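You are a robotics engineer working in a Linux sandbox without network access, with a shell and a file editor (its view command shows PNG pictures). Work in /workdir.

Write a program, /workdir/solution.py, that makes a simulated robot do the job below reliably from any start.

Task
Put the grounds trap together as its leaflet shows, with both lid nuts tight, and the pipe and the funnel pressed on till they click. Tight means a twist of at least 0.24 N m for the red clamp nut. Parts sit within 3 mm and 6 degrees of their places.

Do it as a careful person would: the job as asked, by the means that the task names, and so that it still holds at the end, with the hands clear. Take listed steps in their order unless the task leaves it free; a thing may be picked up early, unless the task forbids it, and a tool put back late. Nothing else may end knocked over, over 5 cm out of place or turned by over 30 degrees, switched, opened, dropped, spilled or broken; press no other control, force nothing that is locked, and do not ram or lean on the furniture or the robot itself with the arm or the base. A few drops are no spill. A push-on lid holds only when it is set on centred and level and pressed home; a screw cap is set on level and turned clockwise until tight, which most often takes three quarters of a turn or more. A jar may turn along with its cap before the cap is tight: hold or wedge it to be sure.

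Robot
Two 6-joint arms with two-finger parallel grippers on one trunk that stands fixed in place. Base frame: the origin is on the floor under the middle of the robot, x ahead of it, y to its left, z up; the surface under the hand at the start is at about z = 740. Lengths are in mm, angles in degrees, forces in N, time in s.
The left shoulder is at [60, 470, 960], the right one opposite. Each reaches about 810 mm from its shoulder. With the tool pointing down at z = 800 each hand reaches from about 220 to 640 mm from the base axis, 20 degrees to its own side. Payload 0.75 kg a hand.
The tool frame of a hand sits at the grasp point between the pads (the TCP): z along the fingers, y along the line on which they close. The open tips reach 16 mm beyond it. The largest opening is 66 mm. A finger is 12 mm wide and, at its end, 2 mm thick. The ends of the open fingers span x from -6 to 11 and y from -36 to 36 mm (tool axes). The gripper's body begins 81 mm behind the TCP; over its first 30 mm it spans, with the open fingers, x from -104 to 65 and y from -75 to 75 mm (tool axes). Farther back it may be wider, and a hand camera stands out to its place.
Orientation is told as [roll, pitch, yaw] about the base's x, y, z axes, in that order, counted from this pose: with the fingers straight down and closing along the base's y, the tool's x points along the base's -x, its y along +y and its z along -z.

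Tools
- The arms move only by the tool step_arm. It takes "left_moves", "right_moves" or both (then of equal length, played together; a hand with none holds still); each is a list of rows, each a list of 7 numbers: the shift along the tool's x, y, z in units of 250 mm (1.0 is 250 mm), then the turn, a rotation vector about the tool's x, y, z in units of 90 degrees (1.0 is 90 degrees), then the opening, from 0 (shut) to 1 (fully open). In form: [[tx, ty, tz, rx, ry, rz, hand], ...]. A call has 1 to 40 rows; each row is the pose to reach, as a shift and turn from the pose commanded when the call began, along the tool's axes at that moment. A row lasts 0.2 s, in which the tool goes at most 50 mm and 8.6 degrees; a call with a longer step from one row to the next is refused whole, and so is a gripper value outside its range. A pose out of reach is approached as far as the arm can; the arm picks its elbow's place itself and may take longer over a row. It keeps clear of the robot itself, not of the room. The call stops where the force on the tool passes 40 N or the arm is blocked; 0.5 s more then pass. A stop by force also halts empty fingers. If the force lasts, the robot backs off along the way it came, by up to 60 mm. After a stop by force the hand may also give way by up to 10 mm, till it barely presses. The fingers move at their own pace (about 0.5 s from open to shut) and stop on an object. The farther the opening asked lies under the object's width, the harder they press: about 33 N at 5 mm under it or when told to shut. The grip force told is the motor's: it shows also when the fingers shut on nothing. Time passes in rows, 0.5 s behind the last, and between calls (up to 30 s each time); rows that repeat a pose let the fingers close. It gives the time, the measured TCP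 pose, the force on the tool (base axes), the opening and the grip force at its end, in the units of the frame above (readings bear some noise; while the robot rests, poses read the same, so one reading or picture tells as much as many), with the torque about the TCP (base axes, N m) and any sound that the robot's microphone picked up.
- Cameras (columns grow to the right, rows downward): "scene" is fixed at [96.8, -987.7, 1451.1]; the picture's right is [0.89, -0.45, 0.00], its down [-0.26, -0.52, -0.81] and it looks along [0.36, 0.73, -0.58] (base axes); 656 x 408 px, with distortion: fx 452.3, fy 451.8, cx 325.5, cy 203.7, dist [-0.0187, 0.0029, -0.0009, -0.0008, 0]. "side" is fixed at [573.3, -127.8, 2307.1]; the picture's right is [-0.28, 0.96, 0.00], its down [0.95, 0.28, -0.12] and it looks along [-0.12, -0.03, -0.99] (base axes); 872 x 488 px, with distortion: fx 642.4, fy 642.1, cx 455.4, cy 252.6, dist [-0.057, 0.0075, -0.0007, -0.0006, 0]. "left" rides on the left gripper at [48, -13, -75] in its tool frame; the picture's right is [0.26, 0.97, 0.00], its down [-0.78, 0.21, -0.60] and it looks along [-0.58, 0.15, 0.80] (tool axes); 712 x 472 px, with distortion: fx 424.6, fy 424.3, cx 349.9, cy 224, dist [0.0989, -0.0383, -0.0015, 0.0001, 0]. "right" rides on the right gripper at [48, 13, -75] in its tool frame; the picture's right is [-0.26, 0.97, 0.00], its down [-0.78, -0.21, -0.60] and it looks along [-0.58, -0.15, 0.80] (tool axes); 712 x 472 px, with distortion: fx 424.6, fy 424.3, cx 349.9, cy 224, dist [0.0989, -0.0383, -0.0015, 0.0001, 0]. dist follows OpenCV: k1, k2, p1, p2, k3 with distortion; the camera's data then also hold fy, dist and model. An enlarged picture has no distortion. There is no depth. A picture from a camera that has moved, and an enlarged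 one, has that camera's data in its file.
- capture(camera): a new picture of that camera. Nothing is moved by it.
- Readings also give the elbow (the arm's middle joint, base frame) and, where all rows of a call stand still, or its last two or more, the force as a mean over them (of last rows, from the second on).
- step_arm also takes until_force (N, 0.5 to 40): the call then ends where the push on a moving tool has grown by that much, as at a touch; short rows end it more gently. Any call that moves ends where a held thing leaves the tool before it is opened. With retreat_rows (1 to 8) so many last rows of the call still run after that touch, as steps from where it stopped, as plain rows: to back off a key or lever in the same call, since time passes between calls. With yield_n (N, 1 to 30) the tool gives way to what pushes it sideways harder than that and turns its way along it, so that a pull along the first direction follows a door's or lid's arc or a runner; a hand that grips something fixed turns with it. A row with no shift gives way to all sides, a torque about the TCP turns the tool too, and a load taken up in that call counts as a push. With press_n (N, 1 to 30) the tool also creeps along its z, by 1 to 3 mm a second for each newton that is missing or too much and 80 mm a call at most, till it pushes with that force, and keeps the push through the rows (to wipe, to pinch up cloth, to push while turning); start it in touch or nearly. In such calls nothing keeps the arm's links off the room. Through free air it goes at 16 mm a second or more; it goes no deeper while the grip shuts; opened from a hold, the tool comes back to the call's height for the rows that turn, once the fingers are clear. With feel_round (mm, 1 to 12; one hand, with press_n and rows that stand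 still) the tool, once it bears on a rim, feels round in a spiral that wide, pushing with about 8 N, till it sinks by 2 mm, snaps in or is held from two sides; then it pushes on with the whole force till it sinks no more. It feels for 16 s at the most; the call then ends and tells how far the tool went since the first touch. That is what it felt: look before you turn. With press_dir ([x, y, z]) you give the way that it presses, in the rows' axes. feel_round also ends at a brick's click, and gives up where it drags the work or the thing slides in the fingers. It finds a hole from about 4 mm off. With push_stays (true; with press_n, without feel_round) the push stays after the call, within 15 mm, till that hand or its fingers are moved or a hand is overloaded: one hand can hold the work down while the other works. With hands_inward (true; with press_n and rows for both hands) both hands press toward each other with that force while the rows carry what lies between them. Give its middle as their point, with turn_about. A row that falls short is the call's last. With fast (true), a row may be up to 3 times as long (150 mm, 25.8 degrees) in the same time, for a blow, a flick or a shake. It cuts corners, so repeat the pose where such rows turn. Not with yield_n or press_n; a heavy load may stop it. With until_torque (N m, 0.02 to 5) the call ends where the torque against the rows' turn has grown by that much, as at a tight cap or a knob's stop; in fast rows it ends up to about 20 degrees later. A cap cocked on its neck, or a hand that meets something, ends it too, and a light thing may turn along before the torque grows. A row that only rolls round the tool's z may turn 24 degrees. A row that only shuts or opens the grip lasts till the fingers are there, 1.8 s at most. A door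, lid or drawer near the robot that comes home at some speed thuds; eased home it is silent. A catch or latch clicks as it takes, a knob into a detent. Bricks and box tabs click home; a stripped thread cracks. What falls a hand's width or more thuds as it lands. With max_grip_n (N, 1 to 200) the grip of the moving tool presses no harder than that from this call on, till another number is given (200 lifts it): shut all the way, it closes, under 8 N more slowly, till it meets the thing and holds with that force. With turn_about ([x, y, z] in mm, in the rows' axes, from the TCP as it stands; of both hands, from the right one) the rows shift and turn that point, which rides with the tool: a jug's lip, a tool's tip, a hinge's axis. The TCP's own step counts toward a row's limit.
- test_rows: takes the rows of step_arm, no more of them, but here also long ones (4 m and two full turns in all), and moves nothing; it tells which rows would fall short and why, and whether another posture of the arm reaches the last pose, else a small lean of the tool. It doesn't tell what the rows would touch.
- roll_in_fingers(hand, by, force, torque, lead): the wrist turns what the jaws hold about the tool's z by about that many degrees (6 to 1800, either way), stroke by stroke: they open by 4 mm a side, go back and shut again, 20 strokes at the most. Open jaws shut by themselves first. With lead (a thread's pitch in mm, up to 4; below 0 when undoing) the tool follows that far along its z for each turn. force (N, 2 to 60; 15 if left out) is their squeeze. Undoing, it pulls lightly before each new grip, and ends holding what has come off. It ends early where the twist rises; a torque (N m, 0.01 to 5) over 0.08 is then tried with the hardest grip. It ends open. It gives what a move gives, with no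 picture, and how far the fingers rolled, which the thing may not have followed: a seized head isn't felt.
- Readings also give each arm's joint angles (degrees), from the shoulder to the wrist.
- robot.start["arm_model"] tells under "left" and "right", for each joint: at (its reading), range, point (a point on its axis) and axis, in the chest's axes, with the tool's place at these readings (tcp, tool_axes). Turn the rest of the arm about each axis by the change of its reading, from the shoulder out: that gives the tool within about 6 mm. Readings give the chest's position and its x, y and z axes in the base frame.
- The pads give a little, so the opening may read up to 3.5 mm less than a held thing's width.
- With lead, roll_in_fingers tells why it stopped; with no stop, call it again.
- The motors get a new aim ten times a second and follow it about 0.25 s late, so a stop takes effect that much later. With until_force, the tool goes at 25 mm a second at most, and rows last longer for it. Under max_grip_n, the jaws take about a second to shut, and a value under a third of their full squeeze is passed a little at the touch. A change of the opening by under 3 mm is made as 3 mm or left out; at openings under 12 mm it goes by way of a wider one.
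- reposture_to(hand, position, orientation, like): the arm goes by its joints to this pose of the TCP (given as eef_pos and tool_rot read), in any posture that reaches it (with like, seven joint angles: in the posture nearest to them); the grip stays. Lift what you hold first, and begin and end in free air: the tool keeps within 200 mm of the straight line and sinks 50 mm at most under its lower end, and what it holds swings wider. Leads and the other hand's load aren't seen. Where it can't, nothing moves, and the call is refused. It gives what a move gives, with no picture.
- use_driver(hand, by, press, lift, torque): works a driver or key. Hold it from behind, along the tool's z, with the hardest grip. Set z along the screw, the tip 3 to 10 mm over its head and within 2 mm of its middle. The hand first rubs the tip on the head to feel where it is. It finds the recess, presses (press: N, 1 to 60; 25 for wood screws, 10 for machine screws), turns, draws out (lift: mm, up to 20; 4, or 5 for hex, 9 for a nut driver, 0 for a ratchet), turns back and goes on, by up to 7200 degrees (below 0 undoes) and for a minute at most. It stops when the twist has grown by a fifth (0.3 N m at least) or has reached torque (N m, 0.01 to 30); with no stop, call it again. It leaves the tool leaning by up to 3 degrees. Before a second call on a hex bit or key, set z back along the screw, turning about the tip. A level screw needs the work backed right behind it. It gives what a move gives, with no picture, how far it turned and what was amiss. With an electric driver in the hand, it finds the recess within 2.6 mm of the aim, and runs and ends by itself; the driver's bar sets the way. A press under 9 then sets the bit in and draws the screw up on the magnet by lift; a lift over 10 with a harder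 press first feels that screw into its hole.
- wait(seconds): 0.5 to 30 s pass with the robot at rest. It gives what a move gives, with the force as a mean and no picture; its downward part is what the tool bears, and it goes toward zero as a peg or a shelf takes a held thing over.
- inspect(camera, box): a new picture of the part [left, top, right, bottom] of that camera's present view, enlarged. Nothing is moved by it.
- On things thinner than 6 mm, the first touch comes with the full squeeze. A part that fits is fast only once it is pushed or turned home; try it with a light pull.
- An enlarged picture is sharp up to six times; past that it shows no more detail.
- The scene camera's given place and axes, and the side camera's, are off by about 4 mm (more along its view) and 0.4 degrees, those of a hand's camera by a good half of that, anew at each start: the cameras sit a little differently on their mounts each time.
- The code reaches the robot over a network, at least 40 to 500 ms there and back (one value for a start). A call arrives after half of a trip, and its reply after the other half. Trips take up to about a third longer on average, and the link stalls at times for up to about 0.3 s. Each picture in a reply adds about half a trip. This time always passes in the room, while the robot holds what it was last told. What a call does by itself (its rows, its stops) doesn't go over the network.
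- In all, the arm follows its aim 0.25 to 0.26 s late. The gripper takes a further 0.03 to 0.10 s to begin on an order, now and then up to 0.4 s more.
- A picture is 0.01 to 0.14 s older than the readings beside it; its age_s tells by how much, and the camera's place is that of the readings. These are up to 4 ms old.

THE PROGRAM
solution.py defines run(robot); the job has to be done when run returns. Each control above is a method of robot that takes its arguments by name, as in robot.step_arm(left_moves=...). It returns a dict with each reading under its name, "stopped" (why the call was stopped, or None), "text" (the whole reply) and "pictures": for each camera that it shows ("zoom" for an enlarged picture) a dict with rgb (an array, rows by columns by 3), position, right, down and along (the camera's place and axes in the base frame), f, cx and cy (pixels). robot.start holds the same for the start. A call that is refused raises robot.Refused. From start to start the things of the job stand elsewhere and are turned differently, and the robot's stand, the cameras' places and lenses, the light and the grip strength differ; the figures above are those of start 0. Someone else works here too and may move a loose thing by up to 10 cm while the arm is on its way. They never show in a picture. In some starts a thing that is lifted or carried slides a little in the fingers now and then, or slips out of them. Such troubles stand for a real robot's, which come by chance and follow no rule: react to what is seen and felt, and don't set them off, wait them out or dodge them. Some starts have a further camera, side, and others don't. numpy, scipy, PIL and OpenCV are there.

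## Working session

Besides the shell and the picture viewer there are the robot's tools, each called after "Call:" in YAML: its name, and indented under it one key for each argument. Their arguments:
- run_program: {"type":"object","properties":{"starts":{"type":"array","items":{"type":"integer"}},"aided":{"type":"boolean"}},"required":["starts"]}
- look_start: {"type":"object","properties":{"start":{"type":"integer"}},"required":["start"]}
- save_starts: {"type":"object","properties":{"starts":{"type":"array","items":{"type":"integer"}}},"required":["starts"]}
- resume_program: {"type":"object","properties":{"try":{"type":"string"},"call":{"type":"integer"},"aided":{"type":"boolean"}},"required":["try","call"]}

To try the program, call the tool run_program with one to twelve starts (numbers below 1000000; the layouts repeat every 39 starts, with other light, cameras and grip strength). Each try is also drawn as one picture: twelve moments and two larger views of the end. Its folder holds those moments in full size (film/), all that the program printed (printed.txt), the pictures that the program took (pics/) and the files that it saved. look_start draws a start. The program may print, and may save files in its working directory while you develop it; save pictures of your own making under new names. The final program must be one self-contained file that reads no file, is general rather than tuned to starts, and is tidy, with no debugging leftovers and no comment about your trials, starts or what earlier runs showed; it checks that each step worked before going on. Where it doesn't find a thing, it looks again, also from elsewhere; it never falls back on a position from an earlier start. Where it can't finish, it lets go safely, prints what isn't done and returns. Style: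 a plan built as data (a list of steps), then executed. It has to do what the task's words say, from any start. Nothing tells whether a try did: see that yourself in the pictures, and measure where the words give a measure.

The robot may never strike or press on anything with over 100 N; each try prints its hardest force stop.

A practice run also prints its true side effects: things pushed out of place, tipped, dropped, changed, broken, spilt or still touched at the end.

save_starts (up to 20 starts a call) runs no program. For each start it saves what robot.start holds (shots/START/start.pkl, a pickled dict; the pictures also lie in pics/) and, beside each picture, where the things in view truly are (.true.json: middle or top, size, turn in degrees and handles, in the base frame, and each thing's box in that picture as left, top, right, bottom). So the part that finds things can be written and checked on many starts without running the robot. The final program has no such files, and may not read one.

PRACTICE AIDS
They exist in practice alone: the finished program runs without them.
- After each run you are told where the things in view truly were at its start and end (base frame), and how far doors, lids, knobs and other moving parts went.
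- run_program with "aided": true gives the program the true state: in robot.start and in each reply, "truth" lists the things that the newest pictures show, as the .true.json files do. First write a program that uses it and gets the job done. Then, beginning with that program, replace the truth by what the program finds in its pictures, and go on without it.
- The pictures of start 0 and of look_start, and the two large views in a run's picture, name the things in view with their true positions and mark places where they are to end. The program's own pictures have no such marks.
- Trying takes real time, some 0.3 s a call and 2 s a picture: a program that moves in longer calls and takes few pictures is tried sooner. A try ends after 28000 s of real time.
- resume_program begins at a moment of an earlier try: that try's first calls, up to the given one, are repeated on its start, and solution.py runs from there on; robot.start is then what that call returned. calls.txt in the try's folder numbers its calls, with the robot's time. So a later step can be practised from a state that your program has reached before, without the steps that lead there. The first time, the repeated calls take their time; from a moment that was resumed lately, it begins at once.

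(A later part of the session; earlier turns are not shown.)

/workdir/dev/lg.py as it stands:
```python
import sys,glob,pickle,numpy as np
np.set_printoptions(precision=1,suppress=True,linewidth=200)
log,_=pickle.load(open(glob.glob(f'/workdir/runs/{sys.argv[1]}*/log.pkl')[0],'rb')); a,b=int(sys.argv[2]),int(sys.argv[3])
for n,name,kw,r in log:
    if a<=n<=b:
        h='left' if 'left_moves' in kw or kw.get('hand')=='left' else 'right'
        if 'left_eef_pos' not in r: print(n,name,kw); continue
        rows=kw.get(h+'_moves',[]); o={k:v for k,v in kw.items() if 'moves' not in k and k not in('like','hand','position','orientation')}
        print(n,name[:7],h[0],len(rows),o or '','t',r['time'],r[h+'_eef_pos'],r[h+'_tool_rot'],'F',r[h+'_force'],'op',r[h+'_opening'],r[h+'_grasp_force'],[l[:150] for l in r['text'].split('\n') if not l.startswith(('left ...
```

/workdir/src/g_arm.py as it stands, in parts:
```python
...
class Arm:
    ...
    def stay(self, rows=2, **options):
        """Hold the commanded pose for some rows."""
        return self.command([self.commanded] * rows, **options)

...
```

```bash
cd /workdir; grep -v "  try" runs/033_start111/dbg.txt | sed 's/stopped in row/SR/; s/the commanded pose/CP/; s/the force on the tool changed by as much as was asked/FORCE/' | cut -c1-300; grep "try standpipe" runs/033_start111/dbg.txt
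```

```text
[0] == checkpoint step (<function find_tank at 0x7fd834fa3d80>, None) t=0 pics 0
[17] == checkpoint step (<function calibrate at 0x7fd834fa3e20>, None) t=73 pics 5
[21] look 0.5s tank 0.70(2859) d12.4/1.1
[24] look 0.4s tank 0.64(3226) d3.7/0.7
[27] look 0.4s tank 0.70(3224) d1.5/0.1
[32] look 0.3s tank 0.73(3185) d3.4/0.2
[35] look 0.3s tank 0.66(2449) d0.2/0.1
[37] look 0.3s tank 0.74(2754) d0.7/0.1
[37] == checkpoint step (<function find_parts at 0x7fd834fa3ec0>, None) t=132 pics 11
[53] == checkpoint step (<function set_in at 0x7fd834fa4720>, 'lid') t=183 pics 21
[55] look 0.3s lid 0.87(679) d0.2/0.1
[58] grasp lid right 0 0 miss [ 0.8 -1.1  0.8 -0.1 -0.1  0.2] open 13.6 cost 4.0
[59] == checkpoint holding lid t=196 pics 22
[66] look 0.9s tank 0.49(1201),0.00(0) d0.3/0.1 | lid 0.75(964),0.90(170) d1.2/0.4
[66] lined up change 1.3 miss [0.1 0.2 2.6] [-0.5  0.  -0.3] doubt [0.49, 0.28, 0.46, 0.11, 0.11, 0.12]
[69] look 0.2s tank 0.52(1144),0.00(0) d0.0/0.0 | lid 0.74(922),0.91(171) d0.1/0.1
[69] lined up change 0.1 miss [-0.   0.7 -1.9] [-0.1  0.3  0.1] doubt [0.41, 0.22, 0.4, 0.09, 0.09, 0.1]
[73] aimed [ 0.7  0.8  0.5 -0.2  1.1 -0. ]
[74] lowered lid [ 0.8 -0.4 14.8 -0.3  1.1 -0.1] F [-0.2  0.7  2.8] TRUE [  3.8   1.5 164. ] yaw 0.0 tilt 1.0
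[75] felt lid [ 1.4  0.5  7.1  1.   0.  -0.3] F [-2.6 -2.  -0.1] ['the right tool went since the first touch: [0.9, 1.1, -7.7]', 'SR 2 (right hand): it sank and bears again, or is held from two sides; CP is now the measured one'] TRUE [  1.7   2.2 156. ] yaw -1.0 tilt 3.0
[75] OFFSET TEST [2.5 0. ] False t233
[82] look 0.9s tank 0.48(1199),0.00(0) d0.5/0.0 | lid 0.63(889),0.86(171) d1.0/3.3
[82] lined up change 8.6 miss [ 0.8 -3.3  1.1] [ 3.2  0.5 -0.1] doubt [0.49, 0.28, 0.42, 0.11, 0.1, 0.13]
[85] look 0.2s tank 0.50(1163),0.00(0) d0.1/0.0 | lid 0.72(893),0.90(161) d0.1/0.1
[85] lined up change 0.1 miss [-1.   1.5 -0.7] [-0.1  0.3 -0.1] doubt [0.44, 0.23, 0.39, 0.09, 0.09, 0.11]
[87] aimed [ 0.5  0.3  0.5 -0.5  0.9  0.2]
[88] lowered lid [ 0.7 -1.2  5.8 -0.8  1.  -0. ] F [-1.5 -3.2 -5.2] TRUE [  1.1  -0.9 155. ] yaw 0.0 tilt 1.0
[89] felt lid [ 2.4 -0.3 -3.7 -0.3  2.6 -0.2] F [-0.9  0.2 12. ] ['the right tool went since the first touch: [0.2, -0.7, -2.3]'] TRUE [  0.   0. 148.] yaw 0.0 tilt 0.0
[89] OFFSET TEST [ 0.  -2.5] True t273
[96] look 0.9s tank 0.50(1115),0.00(0) d0.3/0.0 | lid 0.00(992),0.62(166) d1.4/0.4
[96] lined up change 2.4 miss [ 0.3 -2.  -8.6] [-0.2  0.5  0.2] doubt [0.71, 0.83, 0.69, 0.19, 0.22, 0.18]
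[99] look 0.5s tank 0.53(1161),0.00(0) d0.2/0.0 | lid 0.00(951),0.63(170) d0.1/0.1
[99] lined up change 0.2 miss [-0.9 -0.7 -0.4] [ 0.  -0.1 -0.2] doubt [0.7, 0.76, 0.66, 0.16, 0.21, 0.17]
[103] aimed [-0.1 -0.4  0.1 -0.1  0.2 -0.1]
[104] lowered lid [-0.1 -0.3  3.7 -0.3  0.2 -0.2] F [-3.  -3.3 -4.3] TRUE [  0.7   2.1 157. ] yaw 0.0 tilt 3.0
[105] felt lid [-1.6  1.  -4.9  0.2 -0.3 -0.2] F [-1.1 -0.6 -2.1] ['the right tool went since the first touch: [-2.2, 0.5, -8.5]', 'SR 2 (right hand): it sank and bears again, or is held from two sides; CP is now the measured one'] TRUE [  0.   0. 149.] yaw 0.0 tilt 0.0
[105] OFFSET TEST [0.  1.2] True t304
[112] look 0.8s tank 0.54(1189),0.00(0) d0.5/0.0 | lid 0.70(900),0.84(145) d4.8/0.5
[112] lined up change 5.7 miss [ 1.  -1.   5.1] [-0.1  0.4 -0.4] doubt [0.5, 0.27, 0.42, 0.11, 0.1, 0.14]
[115] look 0.2s tank 0.51(1157),0.00(0) d0.0/0.0 | lid 0.72(887),0.89(127) d0.1/0.1
[115] lined up change 0.1 miss [ 0.2  0.3 -1.8] [-0.2  0.1  0.1] doubt [0.43, 0.22, 0.37, 0.09, 0.08, 0.11]
[116] aimed [ 0.3  0.2  0.3 -0.3  0.4 -0. ]
[117] lowered lid [ 0.4  0.1 -1.3  0.1  0.1  0. ] F [-1.5 -2.1 -3.1] TRUE [ -0.1   1.  148. ] yaw 0.0 tilt 0.0
[124] look 0.6s tank 0.62(529),0.00(38) d0.3/0.0 | lid 0.82(1083),0.81(668) d1.3/0.2
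[124] confirm lid [-0.9  0.3 -0.7] [ 0.   0.2 -0.1] TRUE [ -1.1   0.9 148. ] yaw 0.0 tilt 0.0
[124] == checkpoint step (<function screw_on at 0x7fd834fa4a40>, 'first nut') t=333 pics 40
[127] look 0.3s first  0.65(195) d0.6/0.0
[131] grasp first nut left 0 10 miss [ 0.6 -1.  -1.5 -0.   0.1  0.1] open 32.0 cost 13.4
[132] == checkpoint holding first nut t=353 pics 41
[138] look 0.8s tank 0.00(0),0.00(26) d0.8/0.0 | lid 0.93(196),0.81(402) d0.8/0.1 | first  0.72(134),0.70(104) d1.5/0.7
[138] lined up change 1.5 miss [-0.1  0.5  0.3] [ 0.8 -0.1 -0.2] doubt [0.26, 0.36, 0.36, 0.54, 0.55, 0.64]
[140] look 0.3s tank 0.00(0),0.00(26) d0.1/0.0 | lid 0.88(201),0.85(413) d0.1/0.0 | first  0.66(134),0.68(117) d0.1/0.1
[140] lined up change 0.1 miss [-0.3  0.6  0.3] [ 0.8 -0.  -0.2] doubt [0.19, 0.26, 0.26, 0.4, 0.47, 0.64]
[141] aimed [ 0.7 -0.6  0.2  0.6  0.4  0. ]
[142] lowered first nut [-0.1 -0.2  6.7  1.1  0.6 -0. ] F [-1.5  1.2 -1.3] TRUE [-155.3    1.1  150. ] yaw -69.0 tilt 0.0 TRUE [ 165.8 -127.7    8. ] yaw 42.0 tilt 0.0
[143] felt first nut [-0.4 -0.2  4.8  1.   2.6 -0.9] F [-2.7  2.8  4.4] ['the left tool went since the first touch: [-0.3, 0.1, -1.7]', 'SR 2 (left hand): it sank and bears again, or is held from two sides; CP is now the measured one'] TRUE [-156.2   -0.   150. ] yaw -72.0 tilt 0.0 TRUE [ 165.8 -127
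[144] first turn -129 165 [2.1 1.6 3.5] F [ 1.4 -0.5 -0.1] [0.33, -0.16, 0.04] [] TRUE [-156.3    1.   149. ] yaw -6.0 tilt 0.0 TRUE [ 165.8 -127.7    8. ] yaw 42.0 tilt 0.0
[146] look 0.7s tank 0.59(73),0.00(0) d0.0/0.0 | lid 0.96(73),0.79(346) d0.1/0.0 | first  0.65(133),0.00(18) d2.0/0.6
[146] nut seen True [ 0.3 -0.   5.4]
[148] == checkpoint nut on stud t=402 pics 47
[155] straddle [-0.6 -4.5 11.8] [-0.8  1.7 -0.6] [-1.3 -0.5  2.8  0.1  0.  -0.1]
[156] stroke t420 165 32.4 F [-1.2  1.1 -2. ] [0.06, 0.08, 0.03] [] TRUE [-156.3    1.   148. ] yaw 22.0 tilt 0.0 TRUE [ 165.8 -127.7    8. ] yaw 42.0 tilt 0.0
[158] straddle [1.2 0.2 3.4] [-0.2 -0.2 -1.5] [-0.  -0.1  0.4 -0.1 -0.2 -0.1]
[159] stroke t431 165 32.4 F [-0.1 -0.4 -1.3] [0.07, -0.07, 0.03] [] TRUE [-156.3    1.   147. ] yaw 51.0 tilt 0.0 TRUE [ 165.8 -127.7    8. ] yaw 42.0 tilt 0.0
[162] straddle [1.5 0.  2.5] [-0.2 -0.1 -1.4] [ 0.6 -0.3 -0.9 -0.2 -0.2  0.2]
[163] stroke t444 166 32.4 F [-0.7  1.4 -1.1] [0.02, -0.05, 0.01] [] TRUE [-156.2   -0.   146. ] yaw 80.0 tilt 0.0 TRUE [ 165.8 -127.7    8. ] yaw 42.0 tilt 0.0
[164] straddle [0.2 0.2 0.7] [-0.1  0.  -0.7] [ 0.2  0.2  0.7 -0.1  0.  -0.7]
[165] stroke t453 165 32.4 F [ 1.3 -1.5  0.5] [0.17, 0.04, 0.04] [] TRUE [-156.2   -0.   145. ] yaw 110.0 tilt 0.0 TRUE [ 165.8 -127.7    8. ] yaw 42.0 tilt 0.0
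[166] straddle [0.8 0.2 2.1] [-0.2  0.  -1.2] [ 0.8  0.2  2.1 -0.2  0.  -1.2]
[167] stroke t463 165 32.4 F [ 0.9 -1.3  0. ] [0.17, 0.04, 0.04] [] TRUE [-156.3    1.   144. ] yaw 140.0 tilt 0.0 TRUE [ 165.8 -127.7    8. ] yaw 42.0 tilt 0.0
[171] straddle [0.9 0.5 2.7] [-0.2  0.  -1.4] [-1.  -0.8 -1.1 -0.  -0.   0.1]
[172] stroke t476 54 32.8 F [ 2.2 -2.6  1.8] [0.03, 0.05, -0.08] ['SR 13 (left hand): the torque grew by the amount asked; CP is now the measured one'] TRUE [-156.3    1.   143. ] yaw -79.0 tilt 0.0 TRUE [ 165.8 -127.7    8. ] yaw 42.0 tilt 0.0
[173] straddle [ 0.   1.  -2.2] [0.  0.1 0.1] [ 0.   1.  -2.2  0.   0.1  0.1]
[174] rolled t518 66.0 [0.05, 0.04, 0.02] ['fingers rolled: 121.0', 'strokes: 4', 'stopped: the twist at the wrist rose to the torque asked for'] TRUE [-155.4   -0.6  143. ] yaw -83.0 tilt 0.0 TRUE [ 170.4 -127.5    8. ] yaw 43.0 tilt 0.0
[179] look 0.5s tank 0.00(22),0.00(8) d0.5/0.1 | lid 0.58(120),0.00(579) d0.4/0.0 | first  0.51(116),0.62(172) d2.9/0.1
[179] confirm first nut [ 0.3 -2.2  0.4] [ 0. -0.  0.] TRUE [-155.4   -0.6  143. ] yaw -83.0 tilt 0.0 TRUE [ 170.4 -127.5    8. ] yaw 43.0 tilt 0.0
[179] == checkpoint step (<function screw_on at 0x7fd834fa4a40>, 'second nut') t=523 pics 49
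[182] look 0.3s second 0.68(192) d1.2/0.0
[187] grasp second nut right 0 12 miss [ 0.7 -1.   0.2  0.   0.1 -0.1] open 32.4 cost 10.2
[188] == checkpoint holding second nut t=544 pics 50
[194] look 0.9s tank 0.74(58),0.43(50) d1.3/0.5 | lid 0.74(191),0.59(171) d1.5/0.4 | second 0.63(105),0.71(135) d2.1/0.9
[194] lined up change 1.3 miss [ 0.  -1.4  2.8] [-0.  -1.   0.6] doubt [0.26, 0.22, 0.24, 0.52, 0.53, 0.64]
[197] look 0.4s tank 0.68(50),0.72(75) d0.2/0.1 | lid 0.80(174),0.60(165) d0.3/0.1 | second 0.65(123),0.68(134) d0.0/0.1
[197] lined up change 0.1 miss [1.5 0.5 0.1] [ 0.1  0.3 -0.1] doubt [0.2, 0.18, 0.19, 0.44, 0.38, 0.64]
[198] aimed [ 0.2  0.7  0.5 -0.7  1.4  0. ]
[199] lowered second nut [ 0.2 -0.   6.1 -0.8  1.4  0. ] F [ 1.7 -0.3 -7. ] TRUE [-155.4   -0.6  143. ] yaw -83.0 tilt 0.0 TRUE [156.6  -0.2 150. ] yaw 39.0 tilt 0.0
[200] felt second nut [-0.5 -0.   4.5  0.2 -1.7 -1.5] F [15.8  0.4  9.5] ['the right tool went since the first touch: [-0.6, -0.2, -1.5]'] TRUE [-155.4   -0.6  143. ] yaw -83.0 tilt 0.0 TRUE [156.6  -0.2 150. ] yaw 40.0 tilt 0.0
[201] first turn -138 165 [-1.6  2.7  3.5] F [14.5  1.7  7.5] [-0.16, -0.06, 0.06] [] TRUE [-155.6    0.4  143. ] yaw -83.0 tilt 0.0 TRUE [156.6  -0.2 149. ] yaw 98.0 tilt 0.0
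[203] look 0.6s tank 0.00(27),0.00(7) d0.1/0.0 | lid 0.82(82),0.84(82) d0.1/0.0 | second 0.50(58),0.73(134) d2.1/2.8
[203] nut seen True [-0.8 -0.4  4.9]
[205] == checkpoint nut on stud t=590 pics 56
[208] straddle [-8.6  5.7  0.6] [ 0.4  0.1 -0.7] [ 0.7  0.5  1.1 -0.2 -0.3 -0.1]
[209] stroke t603 165 32.4 F [3.8 4.9 0.4] [-0.05, 0.05, 0.02] [] TRUE [-155.4   -0.6  143. ] yaw -83.0 tilt 0.0 TRUE [156.4   0.8 149. ] yaw -136.0 tilt 0.0
[210] straddle [-0.1  0.3  0.5] [ 0.  -0.  -1.6] [-0.1  0.3  0.5  0.  -0.  -1.6]
[211] stroke t612 165 32.4 F [-0.7 -0.8 -0.3] [0.08, -0.01, 0.03] [] TRUE [-155.4   -0.6  143. ] yaw -83.0 tilt 0.0 TRUE [156.4   0.8 147. ] yaw -108.0 tilt 0.0
[212] straddle [0.  0.4 0.8] [ 0.1 -0.1 -1. ] [ 0.   0.4  0.8  0.1 -0.1 -1. ]
[213] stroke t622 165 32.4 F [ 2.8  1.7 -2.3] [0.01, 0.03, 0.03] [] TRUE [-155.4   -0.6  143. ] yaw -83.0 tilt 0.0 TRUE [156.4   0.8 146. ] yaw -77.0 tilt 0.0
[214] straddle [0.2 0.6 0.9] [ 0.1 -0.2 -1.5] [ 0.2  0.6  0.9  0.1 -0.2 -1.5]
[215] stroke t631 165 32.4 F [ 1.5  0.5 -4.1] [0.04, 0.04, 0.04] [] TRUE [-155.4   -0.6  143. ] yaw -83.0 tilt 0.0 TRUE [156.4   0.8 145. ] yaw -47.0 tilt 0.0
[216] straddle [0.6 0.8 0.4] [ 0.2 -0.2 -1.4] [ 0.6  0.8  0.4  0.2 -0.2 -1.4]
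[217] stroke t640 164 32.4 F [ 2.1  1.6 -4.7] [0.01, -0.01, 0.05] [] TRUE [-155.4   -0.6  143. ] yaw -83.0 tilt 0.0 TRUE [156.4   0.8 144. ] yaw -17.0 tilt 0.0
[218] straddle [0.2 0.4 0.9] [-0.  -0.1 -1.7] [ 0.2  0.4  0.9 -0.  -0.1 -1.7]
[219] stroke t650 150 33.2 F [-0.4  0.6 -0.6] [0.03, -0.05, -0.06] ['SR 16 (right hand): the torque grew by the amount asked; CP is now the measured one'] TRUE [-155.4   -0.6  143. ] yaw -83.0 tilt 0.0 TRUE [156.4   0.8 143. ] yaw 33.0 tilt 0.0
[220] straddle [-0.3  0.6  0.6] [-0.   0.   0.3] [-0.3  0.6  0.6 -0.   0.   0.3]
[221] rolled t685 0.0 [-0.06, 0.08, 0.02] ['fingers rolled: 65.0', 'strokes: 3', 'stopped: the grip shut on nothing'] TRUE [-156.6    0.2  143. ] yaw -83.0 tilt 0.0 TRUE [155.4   0.6 143. ] yaw 28.0 tilt 0.0
[228] straddle [ 1.6  1.2 31.1] [-0.1  0.   0. ] [-0.4 -0.1 -0.5  0.1 -0.1  0. ]
[229] rolled t718 51.6 [0.07, -0.01, -0.02] ['fingers rolled: 48.0', 'strokes: 2', 'stopped: the twist at the wrist rose to the torque asked for'] TRUE [-156.6    0.2  143. ] yaw -83.0 tilt 0.0 TRUE [155.4   0.6 143. ] yaw 27.0 tilt 0.0
[234] look 0.5s tank 0.00(0),0.72(130) d0.0/0.1 | lid 0.00(0),0.83(397) d0.1/0.1 | second 0.00(0),0.67(190) d0.7/0.1
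[234] confirm second nut [0.  0.6 0.1] [ 0.   0.1 -0. ] TRUE [-156.6    0.2  143. ] yaw -83.0 tilt 0.0 TRUE [155.4   0.6 143. ] yaw 27.0 tilt 0.0
[234] END t=723 pics 58 cpu 97
[44]   try standpipe [276. -40.] 0 match 0.00 seen 448
[44]   try standpipe [386. 209.] -90 match 0.82 seen 74
[44]   try standpipe [548. 139.] 90 match 0.71 seen 73
[44]   try standpipe [577.1 136.2] 105 match 0.00 seen 154
[47]   try standpipe [489. 386.] 180 match 0.00 seen 333
[47]   try standpipe [415. 386.] 180 match 0.00 seen 333
[47]   try standpipe [214. 331.] 90 match 0.42 seen 317
[47]   try standpipe [551. 390.] 180 match 0.00 seen 332
[51]   try standpipe [ 392.2 -281.1] 15 match 0.47 seen 247
[51]   try standpipe [ 362.9 -238.2] -75 match 0.00 seen 311
[51]   try standpipe [ 227.3 -174.7] 45 match 0.97 seen 121
[51]   try standpipe [ 321. -240.] 0 match 0.47 seen 299
[53]   try standpipe [ 227.8 -168.8] -146 match 0.86 seen 326
```

```bash
cd /workdir && for r in 023 024 025 026 027 028 029 030 031; do echo "== $r"; grep -h "standp" runs/${r}*/dbg.txt | grep -v "match 0.00" | grep -v "checkpoint" | sed 's/.*| standp/L/' | cut -c1-110 | head -24 | tr '\n' ';'; echo; done | cut -c1-1700; python3 dev/lg.py 033 219 229 | cut -c1-200
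```

```text
== 023

== 024
[31]   try standpipe [471. 268.] 0 match 0.48 seen 176;[31]   try standpipe [691.1  -6.2] -105 match 0.43 seen 442;[36]   try standpipe [349.5 366.3] -120 match 0.51 seen 368;[39]   try standpipe [ 692.9 -182.2] -75 match 0.58 seen 226;[40]   try standpipe [ 705.6 -177.9] 75 match 0.53 seen 215;[45] cannot clear standpipe False;[60] cannot clear standpipe False;[76] cannot clear standpipe False;[91] cannot clear standpipe False;[105] TROUBLE no place to set the standpipe down;[105] TROUBLE no place to set the standpipe down;[105] TROUBLE no place to set the standpipe down;[105] TROUBLE no place to set the standpipe down;[105] TROUBLE no place to set the standpipe down;[105] TROUBLE no place to set the standpipe down;
== 025
[31]   try standpipe [471. 268.] 0 match 0.47 seen 86;[36]   try standpipe [364.7 558.7] -135 match 0.43 seen 192;[36]   try standpipe [349.5 366.3] -120 match 0.51 seen 368;[36]   try standpipe [361.3 453.3] 45 match 0.45 seen 108;[38]   try standpipe [347.8 367.7] -109 match 0.65 seen 343;[46] stopover standpipe [333.8 336.4 759.4] (array([505., 445., 775.]), array([0., 0., 1.]));[49] look 0.2s standp 0.73(184) d0.3/0.2;[53] grasp standpipe left 5 1 miss [-0.2  0.4  0.  -0.1  0.1  0.3] open 36.7 cost 15.8;[114] look 0.2s standp 0.56(409) d1.4/0.1;[118] grasp standpipe left 0 3 miss [-1.  -0.2 -0.6 -0.   0.4  0.1] open 37.8 cost 4.5;L 0.64(240),0.79(146) d0.6/0.3;L 0.65(236),0.77(170) d0.1/0.1;[134] lowered standpipe [-0.1 -0.4 -1.1  0.1  0.2  0.1] F [-1.6  1.2  0.6] TRUE [100.1  -0.   79. ] yaw 118.0 ;[161] TROUBLE the standpipe did not click;[161] stopover standpipe [393.8 167.5 819.8] (array([610. , 515. , 759.5]), array([0., 1., 0.]));[166] look 0.2s standp 0.70(281) d1.0/0.8;[170] grasp standpipe left 3 0 miss [-0.1  0.7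 -0.2  0.   0.1  0. ] open 37.4 cost 18.8;[182] look 0.2s standp 0.54(291) d0.9/0.5;[187] grasp standpipe left 12 1 miss [-0.3 -0.3 -0.4  0.1 -0.1  0. ] open 36.7 cost 18.6;L 0.94(131),0.64(134) d1.5/0.2;L 0.91(126),0.57(144) d0.2/0.0;[201] lowered standpipe [-0.1 -0.7 -0.8 -0.2 -0.3 -0.1] F [-1.3 -2.2  6.4] TRUE [99.3 -0.6 80. ] yaw -104.0 ti;
== 026

== 027

== 028
[30]   try standpipe [439. 264.] 0 match 0.72 seen 207;[30]   try standpipe [336. 159.] 90 match 0.76 seen 90;[30]   try standpipe [418. 315.] -90 match 0.55 seen 51;[38]   try standpipe [325. 502.] 0 match 0.44 seen 149;[38]   try standpipe [352. 485.] -90 match 0.45 seen 231;[38]   try standpipe [370. 411.] 90 match 0.45 seen 231;[41]   try standpipe [ 467. -320.] 0 match 0.53 seen 310;[41]   try standpipe [ 522. -339.] 90 match 0.54 seen 263;[41]   try standpipe [ 384. -289.] -90 match 0.42 seen 248;[41]   try standpipe [ 294.2 -349.1] 15 match 0.45 seen 263;[47]   try standpipe [289.8  77.1] -165 match 0.70 seen 371;[47]   try standpipe [516.9 230.2] 75 match 0.50 seen 319;[49]   try standpipe [290.   71.3] -170 match 0.73 seen 335;[53] stopover standpipe [255.5  65.8 759.3] (array([470. , 445. , 759.5]), array([0.7, 0.7, 0. ]));[56] look 0.2s standp 0.87(147) d0.7/0.2;[59] grasp standpipe left 7 0 miss [-0.   0.6  1.4 -0.  -0.1 -0.2] open 37.8 cost 7.2;
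== 029
[53]   try standpipe [533. 174.] 180 match 0.55 seen 133;[53]   try standpipe [428.3 112.5] 150 match 0.75 seen 226;[53]   try standpipe [509. 216.] 180 match 0.55 seen 133;[55]   try standpipe [429.9 108.8] -32 match 0.71 seen 335;[61] stopover standpipe [400.4 128.6 759.5] (array([365. , 270. , 759.5]), array([0., 1., 0.]));[64] look 0.2s standp 0.84(161) d0.6/0.0;[67] grasp standpipe left 5 23 miss [ 0.2  0.6  0.7 -0.2 -0.1  0.2] open 36.8 cost 10.6;[131] stopover standpipe [366.2 270.5 759.5] (array([365. , 340. , 759.5]), array([-0., -1.,  0.]));[133] look 0.3s standp 0.47(276) d1.8/0.5;[136] grasp standpipe left 17 12 miss [ 0.  -0.9 -0.2 -0.1  0.  -0. ] open 37.0 cost 15.2;[160] look 0.2s standp 0.00(282) d0.0/0.0;[160] TROUBLE the standpipe is not where it was;[164]   try standpipe [382. 301.] 90 match 0.56 seen 326;[166]   try standpipe [380.  302.5] -89 match 0.61 seen 339;[168] look 0.2s standp 0.50(283) d0.9/0.1;[171] grasp standpipe left 3 23 miss [ 1.  -0.1  0.1 -0.1  0.1  0.1] open 37.6 cost 18.3;L 0.74(126),0.79(181) d2.2/0.1;L 0.66(130),0.80(181) d0.2/0.1;[187] lowered standpipe [ 1.7 -1.  17.4 -1.1 -0.1  0.4] F [-1.3  0.9  0.5] TRUE [101.1   3.8  97. ] yaw -144.0;L 0.72(130),0.84(166) d0.8/1.8;L 0.67(131),0.84(170) d0.1/0.1;[207] lowered standpipe [-1.1 -1.4  3.5 -0.4 -0.3 -0.2] F [-0.5  2.3  0.4] TRUE [102.3   0.9  83. ] yaw -142.0;
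== 030

== 031

219 step_ar r 16 {'max_grip_n': 9, 'until_torque': 0.15} t 649.9 [411.9, -228.4, 897.2] [0.1, 1.5, -116.5] F [-0.4, 0.6, -0.6] op 33.2 8.0 ['stopped in row 16 (right hand): the torque grew by the amou
220 step_ar r 15 {'max_grip_n': 200} t 653.9 [411.9, -228.8, 897.3] [-0.9, 1.1, -160.0] F [-0.6, 0.0, 0.0] op 48.8 0.1 
221 roll_in r 0 {'by': 720, 'force': 15, 'torque': 0.35, 'lead': 1.25} t 685.2 [417.7, -250.5, 897.5] [-0.8, -0.7, 106.7] F [-1.1, -0.1, 0.7] op 0.0 16.9 ['fingers rolled: 65.0', 'strokes: 3', 'stoppe
222 step_ar l 18 {'fast': True} t 689.7 [398.9, 467.8, 1165.7] [32.0, 4.9, -38.6] F [2.6, -1.4, 1.0] op 66.0 0.0 
223 step_ar l 8 {'fast': True} t 692.1 [242.4, 534.3, 1200.5] [0.6, -9.6, 20.2] F [-1.7, -0.2, -1.2] op 66.0 0.1 
224 repostu r 0  t 693.0 [417.9, -250.5, 897.5] [-0.9, -0.7, 106.7] F [-1.0, -0.5, -0.9] op 0.0 17.1 
225 step_ar r 13 {'fast': True} t 696.5 [413.0, -228.3, 964.8] [-1.2, 1.7, -160.2] F [1.8, 1.3, 0.9] op 49.2 0.0 
226 step_ar r 5  t 698.2 [413.6, -228.1, 928.1] [-0.9, 1.0, -160.2] F [1.6, 0.5, 0.3] op 49.2 0.1 
227 step_ar r 2 {'max_grip_n': 200} t 699.4 [413.7, -228.1, 927.9] [-0.9, 1.0, -160.2] F [2.9, 3.0, 0.3] op 49.2 0.0 
228 step_ar r 7  t 701.6 [411.8, -229.4, 896.3] [-1.0, 1.2, -160.3] F [1.1, 1.6, 0.0] op 49.2 0.0 
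229 roll_in r 0 {'by': 720, 'force': 15, 'torque': 0.35, 'lead': 1.25} t 717.9 [411.1, -229.5, 896.3] [-1.4, 0.4, 148.3] F [-0.1, -0.3, -0.3] op 51.6 0.1 ['fingers rolled: 48.0', 'strokes: 2', 'stoppegrep: runs/026*/dbg.txt: No such file or directory
grep: runs/027*/dbg.txt: No such file or directory
```

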